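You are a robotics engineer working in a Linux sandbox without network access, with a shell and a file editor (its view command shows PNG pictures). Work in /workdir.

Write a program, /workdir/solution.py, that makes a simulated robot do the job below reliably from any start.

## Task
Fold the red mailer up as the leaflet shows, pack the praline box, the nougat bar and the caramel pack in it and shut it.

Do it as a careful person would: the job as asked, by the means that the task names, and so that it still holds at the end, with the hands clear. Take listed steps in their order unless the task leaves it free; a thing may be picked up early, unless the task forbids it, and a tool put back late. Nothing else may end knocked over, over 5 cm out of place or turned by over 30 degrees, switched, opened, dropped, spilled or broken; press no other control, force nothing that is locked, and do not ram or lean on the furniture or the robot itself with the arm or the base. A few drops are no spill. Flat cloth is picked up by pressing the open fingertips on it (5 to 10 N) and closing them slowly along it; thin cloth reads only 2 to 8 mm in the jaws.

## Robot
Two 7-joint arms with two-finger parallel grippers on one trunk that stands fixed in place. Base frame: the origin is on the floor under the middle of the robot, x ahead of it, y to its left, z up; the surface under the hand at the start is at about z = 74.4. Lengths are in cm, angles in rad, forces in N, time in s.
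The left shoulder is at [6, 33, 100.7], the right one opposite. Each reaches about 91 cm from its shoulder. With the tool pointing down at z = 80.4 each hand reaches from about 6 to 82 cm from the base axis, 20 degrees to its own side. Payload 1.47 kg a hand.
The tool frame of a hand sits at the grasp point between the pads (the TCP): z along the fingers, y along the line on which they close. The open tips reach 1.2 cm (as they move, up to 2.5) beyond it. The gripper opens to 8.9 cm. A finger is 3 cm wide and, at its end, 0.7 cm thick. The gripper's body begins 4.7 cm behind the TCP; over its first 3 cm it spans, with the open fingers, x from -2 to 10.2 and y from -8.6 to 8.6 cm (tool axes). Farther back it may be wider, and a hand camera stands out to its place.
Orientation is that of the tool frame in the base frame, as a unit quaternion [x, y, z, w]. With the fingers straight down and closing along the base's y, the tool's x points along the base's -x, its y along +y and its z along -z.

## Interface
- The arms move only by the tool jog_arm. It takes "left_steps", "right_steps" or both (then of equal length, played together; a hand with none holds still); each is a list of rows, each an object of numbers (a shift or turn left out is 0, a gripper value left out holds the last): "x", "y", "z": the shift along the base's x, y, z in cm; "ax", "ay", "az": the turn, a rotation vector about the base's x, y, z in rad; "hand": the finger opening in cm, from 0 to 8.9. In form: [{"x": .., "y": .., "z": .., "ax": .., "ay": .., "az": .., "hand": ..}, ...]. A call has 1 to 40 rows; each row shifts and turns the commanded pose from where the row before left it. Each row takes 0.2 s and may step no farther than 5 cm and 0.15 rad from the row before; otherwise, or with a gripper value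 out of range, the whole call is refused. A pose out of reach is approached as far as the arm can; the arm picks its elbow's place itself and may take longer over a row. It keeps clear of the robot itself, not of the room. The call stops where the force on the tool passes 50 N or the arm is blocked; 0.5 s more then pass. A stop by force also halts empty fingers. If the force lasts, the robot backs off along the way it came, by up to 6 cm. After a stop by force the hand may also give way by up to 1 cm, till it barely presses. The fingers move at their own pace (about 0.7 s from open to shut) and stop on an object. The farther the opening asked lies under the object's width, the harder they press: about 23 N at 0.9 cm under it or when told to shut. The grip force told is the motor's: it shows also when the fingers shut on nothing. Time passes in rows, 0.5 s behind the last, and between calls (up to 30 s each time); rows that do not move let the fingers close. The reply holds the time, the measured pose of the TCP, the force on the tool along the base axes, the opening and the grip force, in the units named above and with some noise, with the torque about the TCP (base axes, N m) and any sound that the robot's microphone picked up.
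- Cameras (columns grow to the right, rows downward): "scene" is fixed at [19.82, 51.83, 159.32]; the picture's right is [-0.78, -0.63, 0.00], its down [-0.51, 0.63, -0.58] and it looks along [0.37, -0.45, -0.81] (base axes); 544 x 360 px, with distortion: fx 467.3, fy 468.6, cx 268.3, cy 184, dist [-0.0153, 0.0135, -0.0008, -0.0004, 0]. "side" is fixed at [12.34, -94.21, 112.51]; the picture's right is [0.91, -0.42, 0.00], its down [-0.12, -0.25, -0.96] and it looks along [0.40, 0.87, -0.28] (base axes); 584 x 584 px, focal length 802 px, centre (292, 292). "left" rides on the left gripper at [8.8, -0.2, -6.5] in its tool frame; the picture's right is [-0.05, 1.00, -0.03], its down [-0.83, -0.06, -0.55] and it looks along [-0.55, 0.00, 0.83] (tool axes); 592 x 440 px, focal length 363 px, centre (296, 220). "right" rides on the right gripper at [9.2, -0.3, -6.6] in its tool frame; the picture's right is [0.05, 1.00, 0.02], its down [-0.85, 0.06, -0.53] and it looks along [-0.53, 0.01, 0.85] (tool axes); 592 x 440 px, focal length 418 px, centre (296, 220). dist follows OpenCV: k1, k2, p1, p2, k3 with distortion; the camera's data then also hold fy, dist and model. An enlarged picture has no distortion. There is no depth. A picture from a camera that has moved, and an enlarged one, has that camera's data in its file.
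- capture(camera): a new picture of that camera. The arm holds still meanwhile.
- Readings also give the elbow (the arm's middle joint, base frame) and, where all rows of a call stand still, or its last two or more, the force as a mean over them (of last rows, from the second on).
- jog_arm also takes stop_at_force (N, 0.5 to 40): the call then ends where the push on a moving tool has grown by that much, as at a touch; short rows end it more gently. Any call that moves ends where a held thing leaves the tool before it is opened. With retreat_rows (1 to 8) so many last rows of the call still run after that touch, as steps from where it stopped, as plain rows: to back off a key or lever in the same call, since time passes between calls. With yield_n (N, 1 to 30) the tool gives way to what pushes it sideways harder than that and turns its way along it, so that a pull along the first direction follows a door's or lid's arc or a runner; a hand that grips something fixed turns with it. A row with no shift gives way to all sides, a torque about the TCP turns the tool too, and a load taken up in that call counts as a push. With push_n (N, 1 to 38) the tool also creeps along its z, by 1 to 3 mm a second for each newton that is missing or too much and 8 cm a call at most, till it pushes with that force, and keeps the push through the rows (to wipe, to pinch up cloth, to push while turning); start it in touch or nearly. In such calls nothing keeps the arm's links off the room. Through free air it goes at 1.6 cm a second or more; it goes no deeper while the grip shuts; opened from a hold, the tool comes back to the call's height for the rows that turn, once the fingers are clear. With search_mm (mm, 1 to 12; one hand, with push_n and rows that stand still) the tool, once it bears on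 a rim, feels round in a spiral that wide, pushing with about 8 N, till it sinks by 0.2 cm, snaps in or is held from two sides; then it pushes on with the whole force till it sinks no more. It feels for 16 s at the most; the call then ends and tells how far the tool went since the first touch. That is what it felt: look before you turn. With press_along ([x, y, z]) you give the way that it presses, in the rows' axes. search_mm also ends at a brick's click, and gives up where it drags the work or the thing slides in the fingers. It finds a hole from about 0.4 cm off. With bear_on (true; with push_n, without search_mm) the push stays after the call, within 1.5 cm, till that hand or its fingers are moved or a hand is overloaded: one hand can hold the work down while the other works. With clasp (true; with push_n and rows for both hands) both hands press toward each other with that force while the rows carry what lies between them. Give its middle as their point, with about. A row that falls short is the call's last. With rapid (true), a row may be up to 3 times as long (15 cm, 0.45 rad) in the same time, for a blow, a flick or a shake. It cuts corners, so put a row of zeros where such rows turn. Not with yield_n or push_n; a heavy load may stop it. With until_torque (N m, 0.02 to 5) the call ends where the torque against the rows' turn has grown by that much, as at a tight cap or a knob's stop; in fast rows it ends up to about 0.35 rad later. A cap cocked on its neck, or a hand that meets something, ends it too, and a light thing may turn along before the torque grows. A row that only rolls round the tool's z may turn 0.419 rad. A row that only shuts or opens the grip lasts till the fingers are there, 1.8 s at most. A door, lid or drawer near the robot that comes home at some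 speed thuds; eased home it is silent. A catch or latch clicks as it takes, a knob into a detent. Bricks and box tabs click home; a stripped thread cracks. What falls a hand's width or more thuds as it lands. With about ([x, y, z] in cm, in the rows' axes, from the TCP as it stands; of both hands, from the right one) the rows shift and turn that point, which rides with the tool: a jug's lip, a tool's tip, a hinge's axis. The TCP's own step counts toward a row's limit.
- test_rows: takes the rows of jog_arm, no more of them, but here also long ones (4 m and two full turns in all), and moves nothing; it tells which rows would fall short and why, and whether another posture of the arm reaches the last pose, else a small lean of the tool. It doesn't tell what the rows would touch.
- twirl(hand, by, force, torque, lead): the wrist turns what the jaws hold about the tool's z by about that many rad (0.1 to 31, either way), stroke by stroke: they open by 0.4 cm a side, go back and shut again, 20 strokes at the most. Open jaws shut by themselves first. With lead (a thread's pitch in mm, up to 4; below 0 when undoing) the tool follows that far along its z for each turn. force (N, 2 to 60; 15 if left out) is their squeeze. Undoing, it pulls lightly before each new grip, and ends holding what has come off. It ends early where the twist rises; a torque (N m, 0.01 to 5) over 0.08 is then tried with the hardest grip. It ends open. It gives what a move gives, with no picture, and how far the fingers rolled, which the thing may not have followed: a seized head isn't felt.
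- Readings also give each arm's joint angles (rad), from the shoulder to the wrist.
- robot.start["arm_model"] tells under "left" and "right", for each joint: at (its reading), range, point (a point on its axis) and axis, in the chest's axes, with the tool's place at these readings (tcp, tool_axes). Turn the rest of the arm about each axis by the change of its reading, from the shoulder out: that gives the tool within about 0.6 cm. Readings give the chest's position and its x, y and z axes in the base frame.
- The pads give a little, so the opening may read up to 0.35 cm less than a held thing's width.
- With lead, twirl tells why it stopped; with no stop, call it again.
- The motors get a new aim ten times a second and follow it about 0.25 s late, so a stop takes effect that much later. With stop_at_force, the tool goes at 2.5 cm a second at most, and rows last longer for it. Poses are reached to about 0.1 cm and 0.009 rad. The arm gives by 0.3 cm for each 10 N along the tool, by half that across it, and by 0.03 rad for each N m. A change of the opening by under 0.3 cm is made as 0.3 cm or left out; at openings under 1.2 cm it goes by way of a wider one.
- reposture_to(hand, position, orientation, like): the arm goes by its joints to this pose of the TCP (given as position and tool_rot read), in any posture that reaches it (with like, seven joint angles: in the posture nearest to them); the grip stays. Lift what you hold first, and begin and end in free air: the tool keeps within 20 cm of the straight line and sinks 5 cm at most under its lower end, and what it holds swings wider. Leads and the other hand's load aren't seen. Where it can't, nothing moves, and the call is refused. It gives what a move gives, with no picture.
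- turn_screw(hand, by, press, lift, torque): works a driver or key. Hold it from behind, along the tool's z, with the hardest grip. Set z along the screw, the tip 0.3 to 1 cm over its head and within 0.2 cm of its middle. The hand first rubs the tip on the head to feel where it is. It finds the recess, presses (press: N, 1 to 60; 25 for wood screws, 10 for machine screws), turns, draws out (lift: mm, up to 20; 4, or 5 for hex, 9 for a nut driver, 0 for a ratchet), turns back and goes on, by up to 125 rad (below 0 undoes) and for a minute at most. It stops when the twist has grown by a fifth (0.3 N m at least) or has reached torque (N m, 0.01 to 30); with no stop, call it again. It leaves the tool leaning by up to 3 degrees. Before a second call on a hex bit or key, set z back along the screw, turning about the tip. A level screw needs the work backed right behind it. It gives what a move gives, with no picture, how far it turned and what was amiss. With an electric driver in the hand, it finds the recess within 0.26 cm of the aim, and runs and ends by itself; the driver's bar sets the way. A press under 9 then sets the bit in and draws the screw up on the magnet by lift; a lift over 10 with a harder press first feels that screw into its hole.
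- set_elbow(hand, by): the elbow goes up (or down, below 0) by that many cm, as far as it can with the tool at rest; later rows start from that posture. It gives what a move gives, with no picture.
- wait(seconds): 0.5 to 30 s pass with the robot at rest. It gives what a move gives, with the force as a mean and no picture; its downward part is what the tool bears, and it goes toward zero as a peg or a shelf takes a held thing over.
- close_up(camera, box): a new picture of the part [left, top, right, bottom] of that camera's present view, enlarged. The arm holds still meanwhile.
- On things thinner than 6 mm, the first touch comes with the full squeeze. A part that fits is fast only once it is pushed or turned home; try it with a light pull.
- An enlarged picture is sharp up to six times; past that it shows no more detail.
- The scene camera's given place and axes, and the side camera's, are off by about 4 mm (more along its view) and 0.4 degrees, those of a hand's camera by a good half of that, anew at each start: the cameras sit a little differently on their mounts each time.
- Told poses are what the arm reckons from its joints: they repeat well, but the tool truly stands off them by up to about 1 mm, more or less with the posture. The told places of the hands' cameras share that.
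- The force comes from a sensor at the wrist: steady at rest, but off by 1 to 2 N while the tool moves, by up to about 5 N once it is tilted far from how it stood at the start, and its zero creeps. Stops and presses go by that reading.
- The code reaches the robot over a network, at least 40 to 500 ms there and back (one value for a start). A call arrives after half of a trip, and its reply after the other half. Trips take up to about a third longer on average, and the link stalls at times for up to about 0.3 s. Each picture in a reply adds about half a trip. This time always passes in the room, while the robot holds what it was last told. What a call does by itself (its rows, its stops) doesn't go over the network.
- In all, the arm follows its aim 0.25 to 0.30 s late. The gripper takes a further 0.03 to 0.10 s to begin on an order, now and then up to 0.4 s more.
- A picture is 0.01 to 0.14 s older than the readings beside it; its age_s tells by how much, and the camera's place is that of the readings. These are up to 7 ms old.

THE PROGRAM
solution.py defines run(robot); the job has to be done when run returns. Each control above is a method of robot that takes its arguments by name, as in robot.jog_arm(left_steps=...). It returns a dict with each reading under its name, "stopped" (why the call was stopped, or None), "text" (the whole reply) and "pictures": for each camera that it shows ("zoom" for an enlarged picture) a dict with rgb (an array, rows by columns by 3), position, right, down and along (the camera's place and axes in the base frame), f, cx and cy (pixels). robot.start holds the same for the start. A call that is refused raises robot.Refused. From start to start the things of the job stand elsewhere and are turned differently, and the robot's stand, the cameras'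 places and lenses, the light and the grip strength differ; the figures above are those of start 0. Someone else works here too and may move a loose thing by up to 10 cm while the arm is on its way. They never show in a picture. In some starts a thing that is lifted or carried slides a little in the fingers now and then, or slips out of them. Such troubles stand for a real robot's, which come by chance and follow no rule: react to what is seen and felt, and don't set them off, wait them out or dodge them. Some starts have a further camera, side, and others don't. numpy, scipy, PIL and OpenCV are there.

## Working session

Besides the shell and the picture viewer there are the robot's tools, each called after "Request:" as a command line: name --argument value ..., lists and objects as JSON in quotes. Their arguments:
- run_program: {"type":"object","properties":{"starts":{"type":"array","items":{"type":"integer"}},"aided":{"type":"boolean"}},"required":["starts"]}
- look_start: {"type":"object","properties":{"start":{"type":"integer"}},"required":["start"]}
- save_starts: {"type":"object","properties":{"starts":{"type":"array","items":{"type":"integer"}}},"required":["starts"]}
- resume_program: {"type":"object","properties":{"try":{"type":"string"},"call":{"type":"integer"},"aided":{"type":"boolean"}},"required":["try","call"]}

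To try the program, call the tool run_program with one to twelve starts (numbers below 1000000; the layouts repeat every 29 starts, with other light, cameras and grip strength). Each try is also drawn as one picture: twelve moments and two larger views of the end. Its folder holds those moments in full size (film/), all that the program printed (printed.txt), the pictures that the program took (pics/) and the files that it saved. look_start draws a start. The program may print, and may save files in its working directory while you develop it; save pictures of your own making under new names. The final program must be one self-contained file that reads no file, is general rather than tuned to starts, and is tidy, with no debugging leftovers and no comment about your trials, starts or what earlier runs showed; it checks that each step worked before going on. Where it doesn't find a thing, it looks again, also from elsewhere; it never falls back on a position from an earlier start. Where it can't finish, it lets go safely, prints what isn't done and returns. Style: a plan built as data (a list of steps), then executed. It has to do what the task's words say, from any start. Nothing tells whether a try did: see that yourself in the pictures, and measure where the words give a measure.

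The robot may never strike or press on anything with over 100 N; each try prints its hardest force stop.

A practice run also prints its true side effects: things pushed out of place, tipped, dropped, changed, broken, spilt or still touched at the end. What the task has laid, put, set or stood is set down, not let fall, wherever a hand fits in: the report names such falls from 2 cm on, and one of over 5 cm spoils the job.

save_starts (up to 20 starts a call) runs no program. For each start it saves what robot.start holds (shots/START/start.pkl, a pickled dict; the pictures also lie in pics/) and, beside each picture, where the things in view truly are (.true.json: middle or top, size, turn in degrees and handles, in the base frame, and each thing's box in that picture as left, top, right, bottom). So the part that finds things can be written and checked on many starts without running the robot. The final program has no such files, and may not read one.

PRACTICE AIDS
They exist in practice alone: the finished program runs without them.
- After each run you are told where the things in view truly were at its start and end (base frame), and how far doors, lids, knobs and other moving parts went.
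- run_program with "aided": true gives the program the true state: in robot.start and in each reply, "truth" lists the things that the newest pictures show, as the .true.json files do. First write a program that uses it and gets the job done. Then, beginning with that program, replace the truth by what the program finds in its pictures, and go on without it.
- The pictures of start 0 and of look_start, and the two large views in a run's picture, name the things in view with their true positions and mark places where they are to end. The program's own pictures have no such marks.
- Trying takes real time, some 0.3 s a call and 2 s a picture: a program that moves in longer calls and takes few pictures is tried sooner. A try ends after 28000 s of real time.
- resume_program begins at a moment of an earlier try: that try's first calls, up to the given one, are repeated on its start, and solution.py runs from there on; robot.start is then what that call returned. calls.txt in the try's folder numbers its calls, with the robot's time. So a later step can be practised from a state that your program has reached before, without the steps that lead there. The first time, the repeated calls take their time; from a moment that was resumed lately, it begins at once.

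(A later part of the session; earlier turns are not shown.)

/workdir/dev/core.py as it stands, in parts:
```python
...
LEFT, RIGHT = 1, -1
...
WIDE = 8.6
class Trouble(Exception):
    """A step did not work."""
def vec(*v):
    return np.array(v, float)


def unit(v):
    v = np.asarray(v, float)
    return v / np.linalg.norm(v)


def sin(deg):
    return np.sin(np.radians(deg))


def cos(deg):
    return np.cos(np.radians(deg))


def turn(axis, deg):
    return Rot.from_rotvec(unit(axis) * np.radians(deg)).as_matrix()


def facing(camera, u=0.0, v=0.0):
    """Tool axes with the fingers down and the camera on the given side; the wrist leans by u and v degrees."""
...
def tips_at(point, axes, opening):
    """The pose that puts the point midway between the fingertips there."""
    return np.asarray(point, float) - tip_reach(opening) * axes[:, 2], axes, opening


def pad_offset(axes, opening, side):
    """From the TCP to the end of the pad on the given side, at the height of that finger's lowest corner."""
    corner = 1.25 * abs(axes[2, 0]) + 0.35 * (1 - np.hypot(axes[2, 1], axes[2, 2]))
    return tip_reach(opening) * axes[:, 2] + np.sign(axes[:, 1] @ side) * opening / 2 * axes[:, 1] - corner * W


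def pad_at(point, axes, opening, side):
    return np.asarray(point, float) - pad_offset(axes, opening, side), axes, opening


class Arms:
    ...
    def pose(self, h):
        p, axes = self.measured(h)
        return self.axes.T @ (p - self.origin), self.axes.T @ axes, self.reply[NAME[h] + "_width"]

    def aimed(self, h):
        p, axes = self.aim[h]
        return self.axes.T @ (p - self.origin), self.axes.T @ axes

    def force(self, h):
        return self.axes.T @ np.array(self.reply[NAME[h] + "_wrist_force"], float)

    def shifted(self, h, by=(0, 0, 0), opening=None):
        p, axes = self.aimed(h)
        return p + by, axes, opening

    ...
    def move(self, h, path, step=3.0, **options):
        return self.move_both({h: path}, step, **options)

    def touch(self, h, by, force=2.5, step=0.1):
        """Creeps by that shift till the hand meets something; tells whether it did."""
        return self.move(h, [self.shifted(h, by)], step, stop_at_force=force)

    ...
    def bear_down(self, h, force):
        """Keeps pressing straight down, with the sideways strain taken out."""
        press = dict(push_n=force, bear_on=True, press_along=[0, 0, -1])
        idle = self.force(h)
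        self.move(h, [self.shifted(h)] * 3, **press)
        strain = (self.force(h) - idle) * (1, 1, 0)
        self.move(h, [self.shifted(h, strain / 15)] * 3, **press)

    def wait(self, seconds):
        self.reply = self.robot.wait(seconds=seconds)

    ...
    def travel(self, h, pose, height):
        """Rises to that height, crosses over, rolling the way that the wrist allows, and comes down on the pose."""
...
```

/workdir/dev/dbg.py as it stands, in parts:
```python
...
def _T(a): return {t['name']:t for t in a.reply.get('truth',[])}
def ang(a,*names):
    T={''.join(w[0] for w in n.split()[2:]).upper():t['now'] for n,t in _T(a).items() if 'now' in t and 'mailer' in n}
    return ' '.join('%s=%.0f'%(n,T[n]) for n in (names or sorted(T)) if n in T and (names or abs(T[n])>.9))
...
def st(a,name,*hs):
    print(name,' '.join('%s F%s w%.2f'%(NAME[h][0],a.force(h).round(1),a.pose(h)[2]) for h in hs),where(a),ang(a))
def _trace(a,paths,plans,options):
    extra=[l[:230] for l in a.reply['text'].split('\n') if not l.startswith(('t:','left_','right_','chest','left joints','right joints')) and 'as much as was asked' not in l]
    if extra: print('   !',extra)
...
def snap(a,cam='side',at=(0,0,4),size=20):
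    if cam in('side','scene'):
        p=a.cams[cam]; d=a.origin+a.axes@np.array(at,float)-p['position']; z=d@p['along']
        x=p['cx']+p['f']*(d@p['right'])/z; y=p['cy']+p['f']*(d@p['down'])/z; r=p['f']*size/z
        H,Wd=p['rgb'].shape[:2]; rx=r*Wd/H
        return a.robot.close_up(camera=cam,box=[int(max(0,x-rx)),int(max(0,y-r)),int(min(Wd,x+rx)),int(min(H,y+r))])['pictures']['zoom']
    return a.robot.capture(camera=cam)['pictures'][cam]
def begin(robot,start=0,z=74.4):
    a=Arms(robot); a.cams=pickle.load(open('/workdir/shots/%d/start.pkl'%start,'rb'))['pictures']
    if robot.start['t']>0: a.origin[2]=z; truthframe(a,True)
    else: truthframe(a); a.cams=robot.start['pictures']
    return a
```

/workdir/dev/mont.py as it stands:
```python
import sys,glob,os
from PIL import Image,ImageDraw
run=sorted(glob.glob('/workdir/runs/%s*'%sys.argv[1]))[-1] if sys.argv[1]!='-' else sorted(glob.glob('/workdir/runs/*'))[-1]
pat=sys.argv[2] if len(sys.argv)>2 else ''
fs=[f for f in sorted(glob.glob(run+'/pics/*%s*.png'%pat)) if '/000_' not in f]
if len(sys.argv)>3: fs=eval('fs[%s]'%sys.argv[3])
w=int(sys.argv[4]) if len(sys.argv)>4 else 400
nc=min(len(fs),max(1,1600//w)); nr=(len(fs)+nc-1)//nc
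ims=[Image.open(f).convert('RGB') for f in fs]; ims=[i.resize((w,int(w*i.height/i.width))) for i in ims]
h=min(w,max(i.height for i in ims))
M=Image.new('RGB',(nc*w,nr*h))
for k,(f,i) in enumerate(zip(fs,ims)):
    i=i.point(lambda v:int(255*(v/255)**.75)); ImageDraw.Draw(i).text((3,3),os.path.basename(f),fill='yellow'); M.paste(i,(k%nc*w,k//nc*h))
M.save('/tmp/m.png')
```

```bash
cd /workdir && cat > dev/fold.py <<'E'


def hold_down(a, h, u, v, opening, force):
    """Presses the blank on the table with two spread fingertips."""
    a.travel(h, tips_at((u, v * h, 1.6), facing(h * V, v=20 * h), opening), 12)
    if not a.touch(h, -2 * W, 3, 0.15):
        raise Trouble("no card under the holding hand")
    a.bear_down(h, force)
    st(a, 'hold', h)


def hold_base(a, h):
    hold_down(a, h, -1.5, 3.5, 5, 28)


def hold_side(a, h):
    hold_down(a, h, 0, 20.5, 8, 20)


def on_arc(hinge, out, radius, angle):
    return hinge + radius * (cos(angle) * out + sin(angle) * W)


def bite_edge(a, h, edge, out, axes, opening, push):
    """Sets one pad on the table beside a cut edge and presses it on that edge; gives the point that it aims at."""
    def at(gap, up=0.0):
        return pad_at(edge + gap * out + up * W, axes, opening, out)
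    a.travel(h, at(0.6, 0.7), 12)
    idle = a.force(h)
    a.touch(h, -1.0 * W, 3, 0.07)
    level = (a.pose(h)[0] + pad_offset(axes, opening, out))[2] + ((a.force(h) - idle)[2] - 1) / 23
    edge = edge + max(level, 0) * W
    bite = 0.2
    for _ in range(6):
        a.move(h, [at(-bite)], 0.3)
        felt = (a.force(h) - idle) @ out
        if felt > push - 0.7:
            print('z %.2f bite %.2f'%(level,bite), (a.force(h)-idle).round(1), end=' ')
            return edge - bite * out
        bite += (push + 0.3 - felt) / 13
    raise Trouble("no edge")


LIFT = (0.5, 1, 2, 3, 5, 7, 10, *range(14, 91, 4))


def lift_back_wall(a, h):
    out = unit((0.942, 0.335 * h, 0))
    axes = turn(W, 19.6 * h) @ facing(h * V, u=5, v=10 * h)
    point = bite_edge(a, h, vec(22.85, 10.6 * h, 0), out, axes, WIDE, 5.5)
    hinge = vec(5.9 - 0.45, point[1], point[2])
    radius = point[0] - hinge[0]
    def at(r, t):
        return pad_at(on_arc(hinge, U, r, t), axes, WIDE, out)
    a.move(h, [at(radius, t) for t in LIFT if t <= 30], 1.0); st(a, 'arc30', h)
    a.move(h, [at(radius, t) for t in LIFT if 30 < t <= 78], 1.3); st(a, 'arc78', h)
    a.move(h, [at(radius + 1.5, t) for t in range(78, 14, -9)], 3)
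    st(a, 'lifted')


def push_over(a, h, hinge, out, length, angle, seconds, posture, opening, start):
    """Pushes a raised flap over by its back, holds it there so that the crease sets, and lets it come up."""
    def at(t):
        point = on_arc(hinge, out, length, t) - 1.3 * W if t <= 90 else on_arc(hinge, out, length - 1.45, t) + 0.15 * W
        return pad_at(point + 0.15 * (sin(t) * out - cos(t) * W), posture(t), opening, out)
    a.move(h, [at(t) for t in np.linspace(start, 90, 14)], 2); st(a, '90', h)
    a.move(h, [at(t) for t in np.linspace(90, angle, 14)], 2)
    st(a, 'over', h)
    a.wait(seconds)
    a.move(h, [at(t) for t in np.linspace(angle, 70, 14)], 2.5)
    st(a, 'rest')


def crease_back_wall(a, h):
    push_over(a, h, vec(5.9, 11.0 * h, 0), U, 17.4, 174, 2, lambda t: facing(h * V, u=5 * cos(t), v=15 * h), WIDE, 15)
    a.move(h, [a.shifted(h, 8 * h * V)])


def lift_front_wall(a, h):
    axes = facing(h * V, u=-8, v=12 * h)
    point = bite_edge(a, h, vec(-12.8, 5.0 * h, 0), -U, axes, 5, 8)
    hinge = vec(-5.9, point[1], point[2])
    radius = hinge[0] - point[0]
    def at(r, t):
        return pad_at(on_arc(hinge, -U, r, t), axes, 5, -U)
    a.move(h, [at(radius + 0.2 * sin(t), t) for t in LIFT if t <= 62], 0.7); st(a, 'arc62', h)
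    a.move(h, [at(8, t) for t in (62, 45, 30, 12)], 2)
    st(a, 'lifted')


def crease_front_wall(a, h):
    push_over(a, h, vec(-5.9, 5.0 * h, 0), -U, 6.9, 172, 2, lambda t: facing(h * V, u=-8 - t / 12, v=12 * h), 3, 18)


def park(a, h, height=22):
    a.travel(h, tips_at((-2, 24 * h, height), facing(h * V), WIDE), height)
E
cat > dev/e3.py <<'E'
def run(robot):
    a=begin(robot)
    try:
        park(a,LEFT); hold_base(a,RIGHT)
        lift_back_wall(a,LEFT); snap(a)
        hold_side(a,RIGHT)
        crease_back_wall(a,LEFT); snap(a)
        park(a,LEFT); hold_base(a,LEFT)
        lift_front_wall(a,RIGHT); snap(a)
        hold_side(a,LEFT)
        crease_front_wall(a,RIGHT)
    except Trouble as e: print('TROUBLE',e); st(a,'',LEFT,RIGHT)
    snap(a)
E
dev/mk e3.py
```

```text
(no output)
```

Request:
run_program --starts '[0]' --aided true

```text
start 0: the program ran to its end; ended at 118 s after 46 calls; force stops 0; side effects: sweets box left inner is still touched; picture: runs/022_start0/film.png
truly, at the start (base frame, cm): red mailer middle [42.8, 3.3, 74.5], turned -87.0 degrees; praline box middle [51.5, -40.5, 75.2], turned -27.0 degrees; red mailer inside top [43.2, 3.3, 74.7], turned -87.0 degrees; nougat bar middle [48.7, -27.8, 75.1], turned -26.0 degrees; caramel pack middle [35.9, -27.1, 75.2], turned 119.0 degrees; red mailer front wall middle [33.5, 2.8, 74.5], turned to 0.0 degrees (shut 90.0, open 0.0); red mailer left front ear middle [32.9, 14.4, 74.5], turned to -0.0 degrees (shut 90.0, open 0.0); red mailer left outer wall middle [42.1, 16.1, 74.5], turned to -0.0 degrees (shut 90.0, open 0.0); red mailer back wall middle [52.1, 3.8, 74.5], turned to -0.0 degrees (shut 90.0, open 0.0); red mailer right front ear middle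 [34.2, -8.8, 74.5], turned to -0.0 degrees (shut 90.0, open 0.0); red mailer right outer wall middle [43.5, -9.5, 74.5], turned to -0.0 degrees (shut 90.0, open 0.0); red mailer left wall top middle [41.9, 19.9, 74.5], turned to 0.0 degrees (shut 90.0, open 0.0); red mailer left back ear middle [51.4, 15.4, 74.5], turned to 0.0 degrees (shut 90.0, open 0.0); red mailer right wall top middle [43.7, -13.3, 74.5], turned to 0.0 degrees (shut 90.0, open 0.0); red mailer right back ear middle [52.6, -7.8, 74.5], turned to 0.0 degrees (shut 90.0, open 0.0); red mailer left inner wall middle [41.7, 23.6, 74.5], turned to 0.0 degrees (shut 90.0, open 0.0)
truly, at the end (base frame, cm): red mailer middle [42.8, 3.3, 74.5], turned -87.0 degrees; praline box middle [51.5, -40.5, 75.2], turned -27.0 degrees; red mailer inside top [43.2, 3.3, 74.7], turned -87.0 degrees; nougat bar middle [48.7, -27.8, 75.1], turned -26.0 degrees; caramel pack middle [35.9, -27.1, 75.2], turned 119.0 degrees; red mailer left inner wall middle [41.6, 23.6, 74.5], turned to 0.0 degrees (shut 90.0, open 0.0); red mailer left wall top middle [41.8, 19.9, 74.5], turned to -0.0 degrees (shut 90.0, open 0.0); red mailer left outer wall middle [42.1, 16.1, 74.5], turned to -0.0 degrees (shut 90.0, open 0.0); red mailer front wall middle [33.5, 2.8, 74.5], turned to 0.2 degrees (shut 90.0, open 0.0); red mailer right front ear middle [34.3, -8.8, 74.5], turned to 0.0 degrees (shut 90.0, open 0.0); red mailer right outer wall middle [43.5, -9.5, 74.5], turned to 0.0 degrees (shut 90.0, open 0.0); red mailer left back ear middle [51.3, 15.5, 74.6], turned to -0.0 degrees (shut 90.0, open 0.0); red mailer left front ear middle [32.9, 14.4, 74.5], turned to 0.0 degrees (shut 90.0, open 0.0); red mailer right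 wall top middle [43.8, -13.2, 74.5], turned to -0.0 degrees (shut 90.0, open 0.0); red mailer right inner wall middle [44.0, -17.0, 74.5], turned to 0.0 degrees (shut 90.0, open 0.0); gingerbread roof plank middle [43.8, 42.7, 74.8], turned -4.0 degrees
truly, parts that move: red mailer front wall turns from 90 (shut) to 0 (open) degrees: 0 at the start, 0 to 0.2 on the way, 0.2 at the end; red mailer left front ear turns from 90 (shut) to 0 (open) degrees: -0 at the start, -0 to -0 on the way, 0 at the end; red mailer left outer wall turns from 90 (shut) to 0 (open) degrees: -0 at the start, -0 to -0 on the way, -0 at the end; red mailer back wall turns from 90 (shut) to 0 (open) degrees: -0 at the start, -0 to 0.5 on the way, 0.4 at the end; red mailer right front ear turns from 90 (shut) to 0 (open) degrees: -0 at the start, -0 to -0 on the way, 0 at the end; red mailer right outer wall turns from 90 (shut) to 0 (open) degrees: -0 at the start, -0 to 0.1 on the way, 0 at the end; red mailer left wall top turns from 90 (shut) to 0 (open) degrees: 0 at the start, 0 to 0 on the way, -0 at the end; red mailer left back ear turns from 90 (shut) to 0 (open) degrees: 0 at the start, 0 to 0 on the way, -0 at the end
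hold r F[-3.8  0.3 26.8] w5.36 [0.  0.  0.1] -0/0 
z 0.06 bite 0.50 [6.2 0.7 0.1] arc30 l F[-0.5 -0.2  0.4] w8.60 [0.  0.  0.1] -0/0 LLW=1
arc78 l F[-0.4  0.   0.2] w8.60 [0.  0.  0.1] -0/0 
lifted  [0.  0.  0.1] -0/0 LLW=1
   ! ['stopped in row 2 (right hand): the held thing left the tool; the commanded pose is now the measured one']
hold r F[-2.6 -1.2 19.7] w8.44 [0.  0.  0.1] -0/0 LLW=1
90 l F[-0.6  0.2  0.2] w8.60 [0.  0.  0.1] -0/0 
over l F[-0.5  0.1  0.5] w8.60 [0.  0.  0.1] -0/0 
rest  [0.  0.  0.1] -0/0 LLW=1
hold l F[-3.4 -1.6 26.5] w5.36 [0.  0.  0.1] -0/0 
   ! ['stopped in row 2 (right hand): the held thing left the tool; the commanded pose is now the measured one']
z -0.39 bite 0.20 [-11.    3.2  -5.7] arc62 r F[ 0.2 -0.3 -0.2] w5.00 [0.  0.  0.1] -0/0 
lifted  [0.  0.  0.1] -0/0 
   ! ['stopped in row 3 (left hand): the held thing left the tool; the commanded pose is now the measured one']
hold l F[-3.   1.5 18.5] w8.40 [0.  0.  0.1] -0/0 
90 r F[ 0.2 -0.6  0. ] w3.00 [0.  0.  0.1] -0/0 
over r F[ 0.7 -0.8 -0.2] w3.00 [0.  0.  0.1] -0/0 
rest  [0.  0.  0.1] -0/0
```

```bash
cd /workdir && python3 dev/mont.py - '' : 400
```

```text
(no output)
```

View /tmp/m.png

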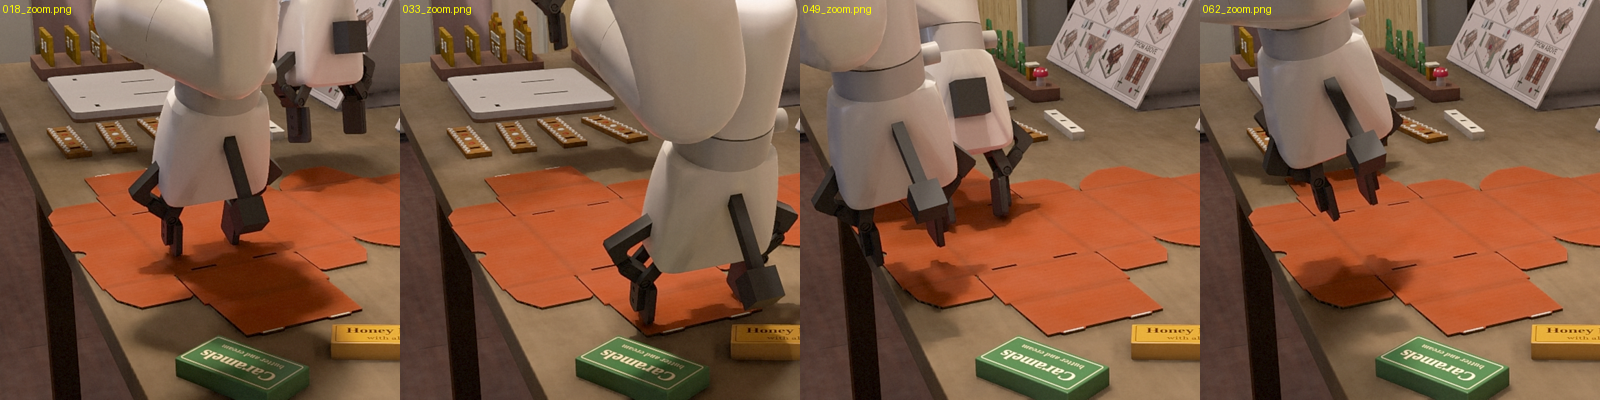

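```bash
cd /workdir && head -14 runs/022_start0/calls.txt | tr '\n' ';'; cat > dev/e4.py <<'E'
def run(robot):
    a=begin(robot)
    h=LEFT
    out = unit((0.942, 0.335 * h, 0))
    for lv,push,vv in((10,5.5,10.6),(20,4,10.2),(20,8,10.2)):
        axes = turn(W, 19.6 * h) @ facing(h * V, u=5, v=lv * h)
        point = bite_edge(a, h, vec(23.7-(vv-8.2)*.356, vv * h, 0), out, axes, WIDE, push); print()
        if lv==10: snap(a,'left')
        for z in(.1,.2,.35,.5,.8,1.2,2,3):
            a.move(h,[pad_at(point+z*W-z*z/35*U,axes,WIDE,out)],.3)
            T=_T(a)
            print(z,a.force(h).round(1),[T.get('red mailer '+n,{}).get('now') for n in('back wall','lid','left lid wing')])
        a.move(h,[a.shifted(h,out)])
E
dev/mk e4.py
```

```text
1 8.5 s jog_arm;2 13.2 s jog_arm;3 15.4 s jog_arm;4 16.9 s jog_arm;5 18.2 s jog_arm;6 22.1 s jog_arm;7 25.4 s jog_arm;8 26.7 s jog_arm;9 27.9 s jog_arm;10 32.1 s jog_arm;11 36.1 s jog_arm;12 38.6 s jog_arm;13 38.9 s close_up;14 40.0 s jog_arm;
```

Request:
resume_program --try "022_start0" --call 6 --aided true

```text
start 0: the program ran to its end; ended at 80 s after 41 calls; force stops 0; side effects: sweets box is still touched; picture: runs/023_start0/film.png
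truly, at the start (base frame, cm): red mailer middle [42.8, 3.3, 74.5], turned -87.0 degrees; praline box middle [51.5, -40.5, 75.2], turned -27.0 degrees; red mailer inside top [43.2, 3.3, 74.7], turned -87.0 degrees; nougat bar middle [48.7, -27.8, 75.1], turned -26.0 degrees; caramel pack middle [35.9, -27.1, 75.2], turned 119.0 degrees; red mailer front wall middle [33.5, 2.8, 74.5], turned to 0.0 degrees (shut 90.0, open 0.0); red mailer left front ear middle [32.9, 14.4, 74.5], turned to -0.0 degrees (shut 90.0, open 0.0); red mailer left outer wall middle [42.1, 16.1, 74.5], turned to -0.0 degrees (shut 90.0, open 0.0); red mailer back wall middle [52.1, 3.8, 74.5], turned to -0.0 degrees (shut 90.0, open 0.0); red mailer right front ear middle [34.2, -8.8, 74.5], turned to -0.0 degrees (shut 90.0, open 0.0); red mailer right outer wall middle [43.5, -9.5, 74.5], turned to -0.0 degrees (shut 90.0, open 0.0); red mailer left wall top middle [41.9, 19.9, 74.5], turned to 0.0 degrees (shut 90.0, open 0.0); red mailer left back ear middle [51.4, 15.4, 74.5], turned to 0.0 degrees (shut 90.0, open 0.0); red mailer right wall top middle [43.7, -13.3, 74.5], turned to 0.0 degrees (shut 90.0, open 0.0); red mailer right back ear middle [52.6, -7.8, 74.5], turned to 0.0 degrees (shut 90.0, open 0.0); red mailer left inner wall middle [41.7, 23.6, 74.5], turned to 0.0 degrees (shut 90.0, open 0.0)
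truly, at the end (base frame, cm): red mailer middle [42.7, 3.3, 74.5], turned -86.0 degrees; praline box middle [51.5, -40.5, 75.2], turned -27.0 degrees; red mailer inside top [43.1, 3.3, 74.7], turned -86.0 degrees; nougat bar middle [48.7, -27.8, 75.1], turned -26.0 degrees; caramel pack middle [35.9, -27.1, 75.2], turned 119.0 degrees; red mailer left lid wing middle [60.5, 15.2, 74.6], turned to 0.7 degrees (shut 90.0, open 0.0); red mailer right outer wall middle [43.5, -9.5, 74.5], turned to 0.0 degrees (shut 90.0, open 0.0); red mailer front wall middle [33.4, 2.7, 74.5], turned to 0.0 degrees (shut 90.0, open 0.0); red mailer lid middle [61.2, 4.5, 74.5], turned to -0.2 degrees (shut 90.0, open 0.0); red mailer right front ear middle [34.3, -8.9, 74.5], turned to 0.0 degrees (shut 90.0, open 0.0); red mailer left back ear middle [51.1, 15.5, 74.5], turned to -0.0 degrees (shut 90.0, open 0.0); red mailer back wall middle [52.0, 3.9, 74.5], turned to 0.1 degrees (shut 90.0, open 0.0); red mailer right wall top middle [43.8, -13.3, 74.5], turned to -0.0 degrees (shut 90.0, open 0.0); red mailer right back ear middle [52.6, -7.7, 74.5], turned to -0.0 degrees (shut 90.0, open 0.0); red mailer tuck flap middle [70.0, 5.1, 74.5], turned to 0.2 degrees (shut 90.0, open 0.0); red mailer right inner wall middle [44.0, -17.0, 74.5], turned to -0.0 degrees (shut 90.0, open 0.0)
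truly, parts that move: red mailer front wall turns from 90 (shut) to 0 (open) degrees: 0 at the start, 0 to 0 on the way, 0 at the end; red mailer left front ear turns from 90 (shut) to 0 (open) degrees: -0 at the start, -0 to -0 on the way, 0 at the end; red mailer left outer wall turns from 90 (shut) to 0 (open) degrees: -0 at the start, -0 to -0 on the way, -0 at the end; red mailer back wall turns from 90 (shut) to 0 (open) degrees: -0 at the start, -0 to 6.6 on the way, 0.1 at the end; red mailer right front ear turns from 90 (shut) to 0 (open) degrees: -0 at the start, -0 to -0 on the way, 0 at the end; red mailer right outer wall turns from 90 (shut) to 0 (open) degrees: -0 at the start, -0 to -0 on the way, 0 at the end; red mailer left wall top turns from 90 (shut) to 0 (open) degrees: 0 at the start, 0 to 0 on the way, 0 at the end; red mailer left back ear turns from 90 (shut) to 0 (open) degrees: 0 at the start, 0 to 0 on the way, -0 at the end
z 0.14 bite 0.47 [ 5.8  1.  -0.7] 
0.1 [ 4.5  1.9 -0.1] [0.5, 0.3, 0.2]
0.2 [4.5 2.  0. ] [0.7, 0.5, 0.4]
0.35 [ 4.7  1.9 -0.2] [1.0, 0.7, 0.6]
0.5 [ 4.7  1.9 -0.2] [1.3, 1.0, 0.9]
0.8 [4.8 1.9 0.2] [2.0, 1.7, 1.4]
1.2 [ 4.   2.2 -0.1] [2.9, 2.4, 2.0]
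2 [4.2 2.1 0.1] [4.6, 3.7, 3.2]
3 [2.9 2.5 0.1] [6.6, 5.2, 5.5]
z 0.11 bite 0.40 [3.7 1.3 0.1] 
0.1 [3.6 1.5 0.5] [0.3, -0.0, 0.7]
0.2 [3.7 1.3 0.3] [0.4, 0.1, 0.8]
0.35 [3.5 1.3 0.2] [0.8, 0.4, 1.0]
0.5 [3.9 1.5 0.4] [1.1, 0.7, 1.2]
0.8 [3.8 1.3 0.5] [1.7, 1.2, 1.6]
1.2 [3.2 1.2 0.5] [2.7, 1.9, 2.2]
2 [2.7 1.9 0.2] [4.3, 3.3, 3.3]
3 [2.8 1.9 0.4] [6.5, 5.0, 4.6]
z 0.09 bite 0.76 [ 7.2  2.  -0.7] 
0.1 [6.8 2.1 0.3] [0.4, 0.2, 0.9]
0.2 [7.  1.8 0.5] [0.6, 0.5, 1.1]
0.35 [6.6 2.1 0.7] [0.8, 0.7, 1.2]
0.5 [6.9 2.1 0.4] [1.2, 1.2, 1.6]
0.8 [6.3 2.2 0.8] [1.8, 1.8, 2.0]
1.2 [6.3 2.  0.7] [2.5, 2.5, 2.5]
2 [5.2 2.8 0.6] [4.3, 3.9, 3.7]
3 [4.8 2.6 0.7] [6.1, 6.0, 5.1]
```

```bash
cd /workdir && python3 - <<'E'
s=open('dev/fold.py').read()
i=s.index('def bite_edge'); j=s.index('def push_over')
s=s[:i]+'''def lift_edge(a, h, hinge, edge, normal, axes, opening, push, top):
    """Raises a flat flap by the friction of one pad on its cut edge; tells whether the edge stayed on the pad."""
    axis = np.cross(edge - hinge, W)

    def at(angle, gap, up=0.0):
        point = hinge + turn(axis, angle) @ (edge - hinge) + gap * turn(axis, angle / 2) @ normal
        return pad_at(point + (level + up) * W, axes, opening, normal)

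    level = 0.0
    a.travel(h, at(0, 0.6, 0.7), 12)
    idle = a.force(h)
    a.touch(h, -1.0 * W, 3, 0.07)
    level = max(0.05, (a.pose(h)[0] + pad_offset(axes, opening, normal))[2] + ((a.force(h) - idle)[2] - 1) / 23)
    a.move(h, [at(0, 0.6, 0.1), at(0, 0.6), at(0, -0.2)], 0.3)
    bite, angle, held = 0.2, 0, True
    print('z%.2f'%level,end=' ')
    for following in [0, 0, 2, 5, 9, 13, 18, 24, 32, 45, 60, top, None]:
        felt = (a.force(h) - idle) @ turn(axis, angle / 2) @ normal
        print('[%d %.2f %.1f %s]'%(angle,bite,felt,ang(a) if angle in(9,18,32,top) else ''),end='')
        held = angle == 0 or felt > 1.3
        if following is None or not held:
            break
        bite += ((push if following < 40 else 3.5) - felt) / 14
        a.move(h, [at(t, -bite) for t in np.linspace(angle, following, 4)[1:]], 1)
        angle = following
    a.move(h, [at(angle, 1.5), at(angle, 1.5, 1)], 1)
    st(a, '\\nlifted')
    return held


def lift_back_wall(a, h):
    axes = turn(W, 19.6 * h) @ facing(h * V, u=5, v=15 * h)
    normal = turn(W, 19.6 * h) @ U
    if not lift_edge(a, h, vec(5.9, 10.4 * h, 0), vec(22.9, 10.4 * h, 0), normal, axes, WIDE, 4, 75):
        raise Trouble("slipped")


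'''+s[j:]
i=s.index('def lift_front_wall'); j=s.index('def crease_front_wall')
s=s[:i]+'''def lift_front_wall(a, h):
    axes = facing(h * V, u=-8, v=12 * h)
    if not lift_edge(a, h, vec(-5.9, 5 * h, 0), vec(-12.8, 5 * h, 0), -U, axes, 5, 8, 65):
        raise Trouble("slipped")


'''+s[j:]
s=s.replace('''    a.move(h, [at(t) for t in np.linspace(start, 90, 14)], 2); st(a, '90', h)''','''    p, axes, _ = at(0)
    a.move(h, [(vec(*(p + 0.5 * out)[:2], a.aimed(h)[0][2]), axes, opening), (vec(*(p + 0.5 * out)[:2], at(start)[0][2]), axes, opening)])
    a.move(h, [at(t) for t in np.linspace(start, 90, 14)], 2); st(a, '90', h)''')
s=s.replace("v=15 * h), WIDE, 15)","v=15 * h), WIDE, 8)")
open('dev/fold.py','w').write(s)
s=open('dev/dbg.py').read()
s=s.replace("and 'as much as was asked' not in l","and 'as much as was asked' not in l and 'left the tool' not in l")
open('dev/dbg.py','w').write(s)
E
dev/mk e3.py
```

```text
(no output)
```

Request:
run_program --starts '[0]' --aided true

```text
start 0: the program ran to its end; ended at 40 s after 17 calls; force stops 0; side effects: sweets box is still touched; picture: runs/024_start0/film.png
truly, at the start (base frame, cm): red mailer middle [42.8, 3.3, 74.5], turned -87.0 degrees; praline box middle [51.5, -40.5, 75.2], turned -27.0 degrees; red mailer inside top [43.2, 3.3, 74.7], turned -87.0 degrees; nougat bar middle [48.7, -27.8, 75.1], turned -26.0 degrees; caramel pack middle [35.9, -27.1, 75.2], turned 119.0 degrees; red mailer front wall middle [33.5, 2.8, 74.5], turned to 0.0 degrees (shut 90.0, open 0.0); red mailer left front ear middle [32.9, 14.4, 74.5], turned to -0.0 degrees (shut 90.0, open 0.0); red mailer left outer wall middle [42.1, 16.1, 74.5], turned to -0.0 degrees (shut 90.0, open 0.0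); red mailer back wall middle [52.1, 3.8, 74.5], turned to -0.0 degrees (shut 90.0, open 0.0); red mailer right front ear middle [34.2, -8.8, 74.5], turned to -0.0 degrees (shut 90.0, open 0.0); red mailer right outer wall middle [43.5, -9.5, 74.5], turned to -0.0 degrees (shut 90.0, open 0.0); red mailer left wall top middle [41.9, 19.9, 74.5], turned to 0.0 degrees (shut 90.0, open 0.0); red mailer left back ear middle [51.4, 15.4, 74.5], turned to 0.0 degrees (shut 90.0, open 0.0); red mailer right wall top middle [43.7, -13.3, 74.5], turned to 0.0 degrees (shut 90.0, open 0.0); red mailer right back ear middle [52.6, -7.8, 74.5], turned to 0.0 degrees (shut 90.0, open 0.0); red mailer left inner wall middle [41.7, 23.6, 74.5], turned to 0.0 degrees (shut 90.0, open 0.0)
truly, at the end (base frame, cm): red mailer middle [42.8, 3.3, 74.5], turned -87.0 degrees; praline box middle [51.5, -40.5, 75.2], turned -27.0 degrees; red mailer inside top [43.2, 3.3, 74.7], turned -87.0 degrees; nougat bar middle [48.7, -27.8, 75.1], turned -26.0 degrees; caramel pack middle [35.9, -27.1, 75.2], turned 119.0 degrees; red mailer left lid wing middle [60.7, 15.1, 74.6], turned to 0.2 degrees (shut 90.0, open 0.0); red mailer right outer wall middle [43.5, -9.5, 74.5], turned to 0.0 degrees (shut 90.0, open 0.0); red mailer front wall middle [33.5, 2.8, 74.5], turned to 0.0 degrees (shut 90.0, open 0.0); red mailer right front ear middle [34.2, -8.8, 74.5], turned to 0.0 degrees (shut 90.0, open 0.0); red mailer back wall middle [52.1, 3.8, 74.6], turned to 0.4 degrees (shut 90.0, open 0.0); red mailer right wall top middle [43.7, -13.3, 74.5], turned to -0.0 degrees (shut 90.0, open 0.0); red mailer lid middle [61.3, 4.3, 74.6], turned to -0.6 degrees (shut 90.0, open 0.0); red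 mailer right back ear middle [52.6, -7.8, 74.6], turned to -0.0 degrees (shut 90.0, open 0.0); red mailer left back ear middle [51.3, 15.4, 74.6], turned to -0.0 degrees (shut 90.0, open 0.0); red mailer tuck flap middle [70.1, 4.8, 74.6], turned to 0.7 degrees (shut 90.0, open 0.0); red mailer right inner wall middle [43.9, -17.0, 74.5], turned to -0.0 degrees (shut 90.0, open 0.0)
truly, parts that move: red mailer front wall turns from 90 (shut) to 0 (open) degrees: 0 at the start, 0 to 0 on the way, 0 at the end; red mailer left front ear turns from 90 (shut) to 0 (open) degrees: -0 at the start, -0 to -0 on the way, 0 at the end; red mailer left outer wall turns from 90 (shut) to 0 (open) degrees: -0 at the start, -0 to -0 on the way, -0 at the end; red mailer back wall turns from 90 (shut) to 0 (open) degrees: -0 at the start, -0 to 8.4 on the way, 0.4 at the end; red mailer right front ear turns from 90 (shut) to 0 (open) degrees: -0 at the start, -0 to -0 on the way, 0 at the end; red mailer right outer wall turns from 90 (shut) to 0 (open) degrees: -0 at the start, -0 to -0 on the way, 0 at the end; red mailer left wall top turns from 90 (shut) to 0 (open) degrees: 0 at the start, 0 to 0 on the way, 0 at the end; red mailer left back ear turns from 90 (shut) to 0 (open) degrees: 0 at the start, 0 to 0 on the way, -0 at the end
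hold r F[-3.8  0.3 26.8] w5.36 [0.  0.  0.1] -0/0 
z0.09 [0 0.20 2.3 ][0 0.32 4.1 ][0 0.31 4.2 ][2 0.30 4.6 ][5 0.26 4.0 ][9 0.26 3.9 BW=6 L=4 LLW=4][13 0.26 3.4 ][18 0.31 0.2 ]
lifted  [0.  0.  0.1] -0/0 
TROUBLE slipped
 l F[-0.9  0.3  0.4] w8.60 r F[-4.4  0.7 28. ] w5.36 [0.  0.  0.1] -0/0
```

```bash
cd /workdir && python3 dev/mont.py - '' : 400
```

```text
(no output)
```

View /tmp/m.png

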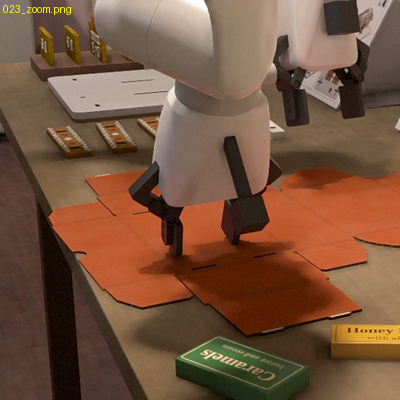

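```bash
cd /workdir && cat > dev/e4.py <<'E'
def run(robot):
    a=begin(robot)
    h=LEFT
    for i in range(9):
        T=_T(a)
        print((a.pose(h)[0]+pad_offset(a.pose(h)[1],a.pose(h)[2],U)).round(2),a.force(h).round(1),[T.get('red mailer '+n,{}).get('now') for n in('back wall','lid','left lid wing')])
        if i%3==0: snap(a,'left')
        if i==0: snap(a,'side',(22,9,4),4)
        t=13+i*.7
        a.move(h,[a.shifted(h,.21*(cos(t)*W-sin(t)*U))],.3)
E
dev/mk e4.py
```

```text
(no output)
```

Request:
resume_program --try "024_start0" --call 14 --aided true

```text
start 0: the program ran to its end; ended at 47 s after 13 calls; force stops 0; side effects: sweets box is still touched; picture: runs/025_start0/film.png
truly, at the start (base frame, cm): red mailer middle [42.8, 3.3, 74.5], turned -87.0 degrees; praline box middle [51.5, -40.5, 75.2], turned -27.0 degrees; red mailer inside top [43.2, 3.3, 74.7], turned -87.0 degrees; nougat bar middle [48.7, -27.8, 75.1], turned -26.0 degrees; caramel pack middle [35.9, -27.1, 75.2], turned 119.0 degrees; red mailer front wall middle [33.5, 2.8, 74.5], turned to 0.0 degrees (shut 90.0, open 0.0); red mailer left front ear middle [32.9, 14.4, 74.5], turned to -0.0 degrees (shut 90.0, open 0.0); red mailer left outer wall middle [42.1, 16.1, 74.5], turned to -0.0 degrees (shut 90.0, open 0.0); red mailer back wall middle [52.1, 3.8, 74.5], turned to -0.0 degrees (shut 90.0, open 0.0); red mailer right front ear middle [34.2, -8.8, 74.5], turned to -0.0 degrees (shut 90.0, open 0.0); red mailer right outer wall middle [43.5, -9.5, 74.5], turned to -0.0 degrees (shut 90.0, open 0.0); red mailer left wall top middle [41.9, 19.9, 74.5], turned to 0.0 degrees (shut 90.0, open 0.0); red mailer left back ear middle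 [51.4, 15.4, 74.5], turned to 0.0 degrees (shut 90.0, open 0.0); red mailer right wall top middle [43.7, -13.3, 74.5], turned to 0.0 degrees (shut 90.0, open 0.0); red mailer right back ear middle [52.6, -7.8, 74.5], turned to 0.0 degrees (shut 90.0, open 0.0); red mailer left inner wall middle [41.7, 23.6, 74.5], turned to 0.0 degrees (shut 90.0, open 0.0)
truly, at the end (base frame, cm): red mailer middle [42.8, 3.3, 74.5], turned -87.0 degrees; praline box middle [51.5, -40.5, 75.2], turned -27.0 degrees; red mailer inside top [43.2, 3.3, 74.7], turned -87.0 degrees; nougat bar middle [48.7, -27.8, 75.1], turned -26.0 degrees; caramel pack middle [35.9, -27.1, 75.2], turned 119.0 degrees; red mailer left lid wing middle [60.7, 15.1, 74.6], turned to 0.5 degrees (shut 90.0, open 0.0); red mailer right outer wall middle [43.5, -9.5, 74.5], turned to 0.2 degrees (shut 90.0, open 0.0); red mailer front wall middle [33.5, 2.8, 74.5], turned to 0.2 degrees (shut 90.0, open 0.0); red mailer right front ear middle [34.2, -8.8, 74.5], turned to 0.1 degrees (shut 90.0, open 0.0); red mailer left back ear middle [51.4, 15.4, 74.6], turned to -0.0 degrees (shut 90.0, open 0.0); red mailer back wall middle [52.1, 3.8, 74.6], turned to 0.4 degrees (shut 90.0, open 0.0); red mailer lid middle [61.3, 4.3, 74.6], turned to -0.7 degrees (shut 90.0, open 0.0); red mailer right wall top middle [43.7, -13.3, 74.6], turned to -0.0 degrees (shut 90.0, open 0.0); red mailer right back ear middle [52.6, -7.8, 74.6], turned to -0.0 degrees (shut 90.0, open 0.0); red mailer tuck flap middle [70.1, 4.8, 74.5], turned to 0.6 degrees (shut 90.0, open 0.0); red mailer right inner wall middle [43.9, -17.0, 74.6], turned to -0.0 degrees (shut 90.0, open 0.0)
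truly, parts that move: red mailer front wall turns from 90 (shut) to 0 (open) degrees: 0 at the start, 0 to 0.2 on the way, 0.2 at the end; red mailer left front ear turns from 90 (shut) to 0 (open) degrees: -0 at the start, -0 to -0 on the way, 0 at the end; red mailer left outer wall turns from 90 (shut) to 0 (open) degrees: -0 at the start, -0 to -0 on the way, -0 at the end; red mailer back wall turns from 90 (shut) to 0 (open) degrees: -0 at the start, -0 to 11 on the way, 0.4 at the end; red mailer right front ear turns from 90 (shut) to 0 (open) degrees: -0 at the start, -0 to 0.1 on the way, 0.1 at the end; red mailer right outer wall turns from 90 (shut) to 0 (open) degrees: -0 at the start, -0 to 0.2 on the way, 0.2 at the end; red mailer left wall top turns from 90 (shut) to 0 (open) degrees: 0 at the start, 0 to 0 on the way, 0 at the end; red mailer left back ear turns from 90 (shut) to 0 (open) degrees: 0 at the start, 0 to 0 on the way, -0 at the end
[22.3  10.41  3.88] [2.6 0.7 0. ] [8.4, 6.4, 5.4]
[22.23 10.37  4.05] [2.4 0.7 0. ] [8.9, 6.6, 5.7]
[22.2  10.42  4.27] [2.5 0.8 0.1] [9.3, 7.0, 5.9]
[22.17 10.42  4.41] [ 3.   0.5 -0.1] [9.6, 7.3, 6.2]
[22.09 10.41  4.58] [ 2.9  0.6 -0.1] [10.0, 7.6, 6.4]
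[22.02 10.44  4.82] [ 2.6  0.8 -0.3] [10.5, 8.1, 6.7]
[21.91 10.42  5.03] [ 2.4  0.7 -0.2] [11.0, 8.3, 7.2]
[21.77 10.34  5.22] [-0.6  0.2  0.3] [0.4, -0.7, 0.5]
[21.75 10.36  5.43] [-0.6  0.3  0.3] [0.4, -0.7, 0.5]
```

```bash
cd /workdir && python3 dev/mont.py - '' : 400
```

```text
(no output)
```

View /tmp/m.png

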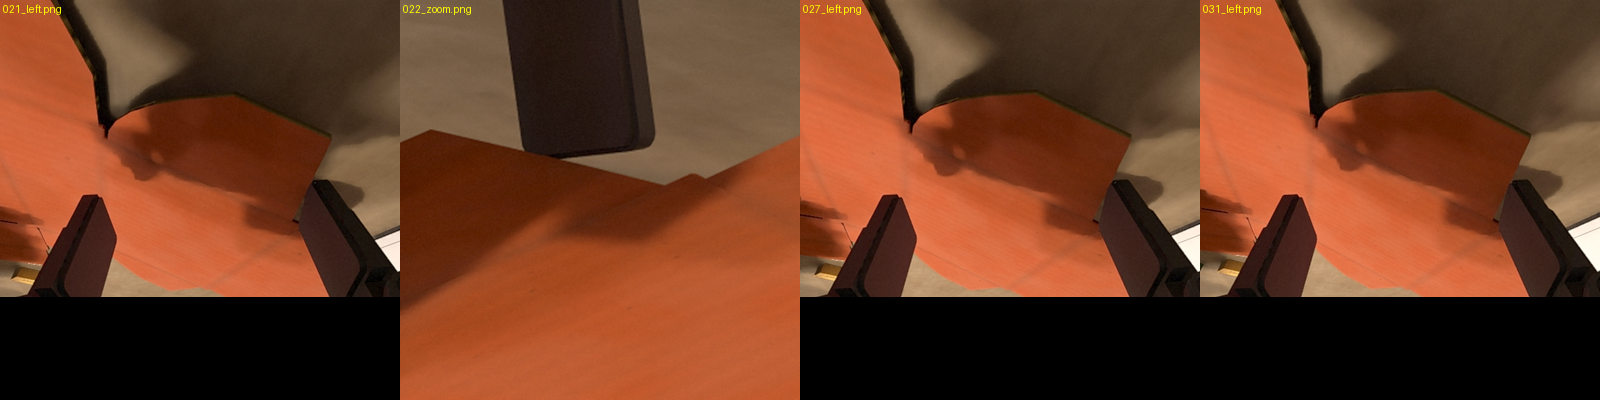

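```bash
cd /workdir && sed -i 's/facing(h \* V, u=5, v=15 \* h)$/facing(h * V, u=5, v=8 * h)/; s/vec(5.9, 10.4 \* h, 0), vec(22.9, 10.4 \* h, 0), normal, axes, WIDE, 4, 75/vec(5.9, 10.3 * h, 0), vec(22.95, 10.3 * h, 0), normal, axes, WIDE, 5.7, 75/; s/-U, axes, 5, 8, 65/-U, axes, 5, 11.5, 65/' dev/fold.py && dev/mk e3.py
```

```text
(no output)
```

Request:
run_program --starts '[0]' --aided true

```text
start 0: the program ran to its end; ended at 41 s after 18 calls; force stops 0; side effects: sweets box is still touched; picture: runs/026_start0/film.png
truly, at the start (base frame, cm): red mailer middle [42.8, 3.3, 74.5], turned -87.0 degrees; praline box middle [51.5, -40.5, 75.2], turned -27.0 degrees; red mailer inside top [43.2, 3.3, 74.7], turned -87.0 degrees; nougat bar middle [48.7, -27.8, 75.1], turned -26.0 degrees; caramel pack middle [35.9, -27.1, 75.2], turned 119.0 degrees; red mailer front wall middle [33.5, 2.8, 74.5], turned to 0.0 degrees (shut 90.0, open 0.0); red mailer left front ear middle [32.9, 14.4, 74.5], turned to -0.0 degrees (shut 90.0, open 0.0); red mailer left outer wall middle [42.1, 16.1, 74.5], turned to -0.0 degrees (shut 90.0, open 0.0); red mailer back wall middle [52.1, 3.8, 74.5], turned to -0.0 degrees (shut 90.0, open 0.0); red mailer right front ear middle [34.2, -8.8, 74.5], turned to -0.0 degrees (shut 90.0, open 0.0); red mailer right outer wall middle [43.5, -9.5, 74.5], turned to -0.0 degrees (shut 90.0, open 0.0); red mailer left wall top middle [41.9, 19.9, 74.5], turned to 0.0 degrees (shut 90.0, open 0.0); red mailer left back ear middle [51.4, 15.4, 74.5], turned to 0.0 degrees (shut 90.0, open 0.0); red mailer right wall top middle [43.7, -13.3, 74.5], turned to 0.0 degrees (shut 90.0, open 0.0); red mailer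 right back ear middle [52.6, -7.8, 74.5], turned to 0.0 degrees (shut 90.0, open 0.0); red mailer left inner wall middle [41.7, 23.6, 74.5], turned to 0.0 degrees (shut 90.0, open 0.0)
truly, at the end (base frame, cm): red mailer middle [42.7, 3.3, 74.5], turned -87.0 degrees; praline box middle [51.5, -40.5, 75.2], turned -27.0 degrees; red mailer inside top [43.1, 3.3, 74.7], turned -87.0 degrees; nougat bar middle [48.7, -27.8, 75.1], turned -26.0 degrees; caramel pack middle [35.9, -27.1, 75.2], turned 119.0 degrees; red mailer right outer wall middle [43.5, -9.5, 74.5], turned to 0.0 degrees (shut 90.0, open 0.0); red mailer front wall middle [33.4, 2.8, 74.5], turned to 0.0 degrees (shut 90.0, open 0.0); red mailer left lid wing middle [60.7, 15.1, 74.6], turned to 0.7 degrees (shut 90.0, open 0.0); red mailer right front ear middle [34.2, -8.9, 74.5], turned to 0.0 degrees (shut 90.0, open 0.0); red mailer back wall middle [52.1, 3.8, 74.6], turned to 0.5 degrees (shut 90.0, open 0.0); red mailer right wall top middle [43.7, -13.3, 74.5], turned to -0.0 degrees (shut 90.0, open 0.0); red mailer right back ear middle [52.6, -7.8, 74.6], turned to -0.0 degrees (shut 90.0, open 0.0); red mailer lid middle [61.3, 4.3, 74.6], turned to -0.8 degrees (shut 90.0, open 0.0); red mailer left back ear middle [51.3, 15.4, 74.6], turned to -0.0 degrees (shut 90.0, open 0.0); red mailer tuck flap middle [70.1, 4.8, 74.5], turned to 0.0 degrees (shut 90.0, open 0.0); red mailer right inner wall middle [43.9, -17.0, 74.5], turned to -0.0 degrees (shut 90.0, open 0.0)
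truly, parts that move: red mailer front wall turns from 90 (shut) to 0 (open) degrees: 0 at the start, 0 to 0 on the way, 0 at the end; red mailer left front ear turns from 90 (shut) to 0 (open) degrees: -0 at the start, -0 to -0 on the way, 0 at the end; red mailer left outer wall turns from 90 (shut) to 0 (open) degrees: -0 at the start, -0 to -0 on the way, 0 at the end; red mailer back wall turns from 90 (shut) to 0 (open) degrees: -0 at the start, -0 to 11.3 on the way, 0.5 at the end; red mailer right front ear turns from 90 (shut) to 0 (open) degrees: -0 at the start, -0 to -0 on the way, 0 at the end; red mailer right outer wall turns from 90 (shut) to 0 (open) degrees: -0 at the start, -0 to -0 on the way, 0 at the end; red mailer left wall top turns from 90 (shut) to 0 (open) degrees: 0 at the start, 0 to 0 on the way, 0 at the end; red mailer left back ear turns from 90 (shut) to 0 (open) degrees: 0 at the start, 0 to 0 on the way, -0 at the end
hold r F[-2.8  1.9 25.5] w5.32 [0.  0.  0.1] -0/0 
z0.11 [0 0.20 1.0 ][0 0.54 4.8 ][0 0.60 6.0 ][2 0.57 5.2 ][5 0.61 5.3 ][9 0.64 5.3 BW=6 L=5 LLW=4][13 0.67 4.7 ][18 0.74 5.4 BW=11 L=10 LLW=8][24 0.77 -0.1 ]
lifted  [-0.1  0.   0.1] -0/0 
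TROUBLE slipped
 l F[-0.4  0.1 -0.1] w8.60 r F[-3.   0.9 26.6] w5.36 [-0.1  0.   0.1] -0/0
```

```bash
cd /workdir && python3 dev/mont.py - '' : 400
```

```text
(no output)
```

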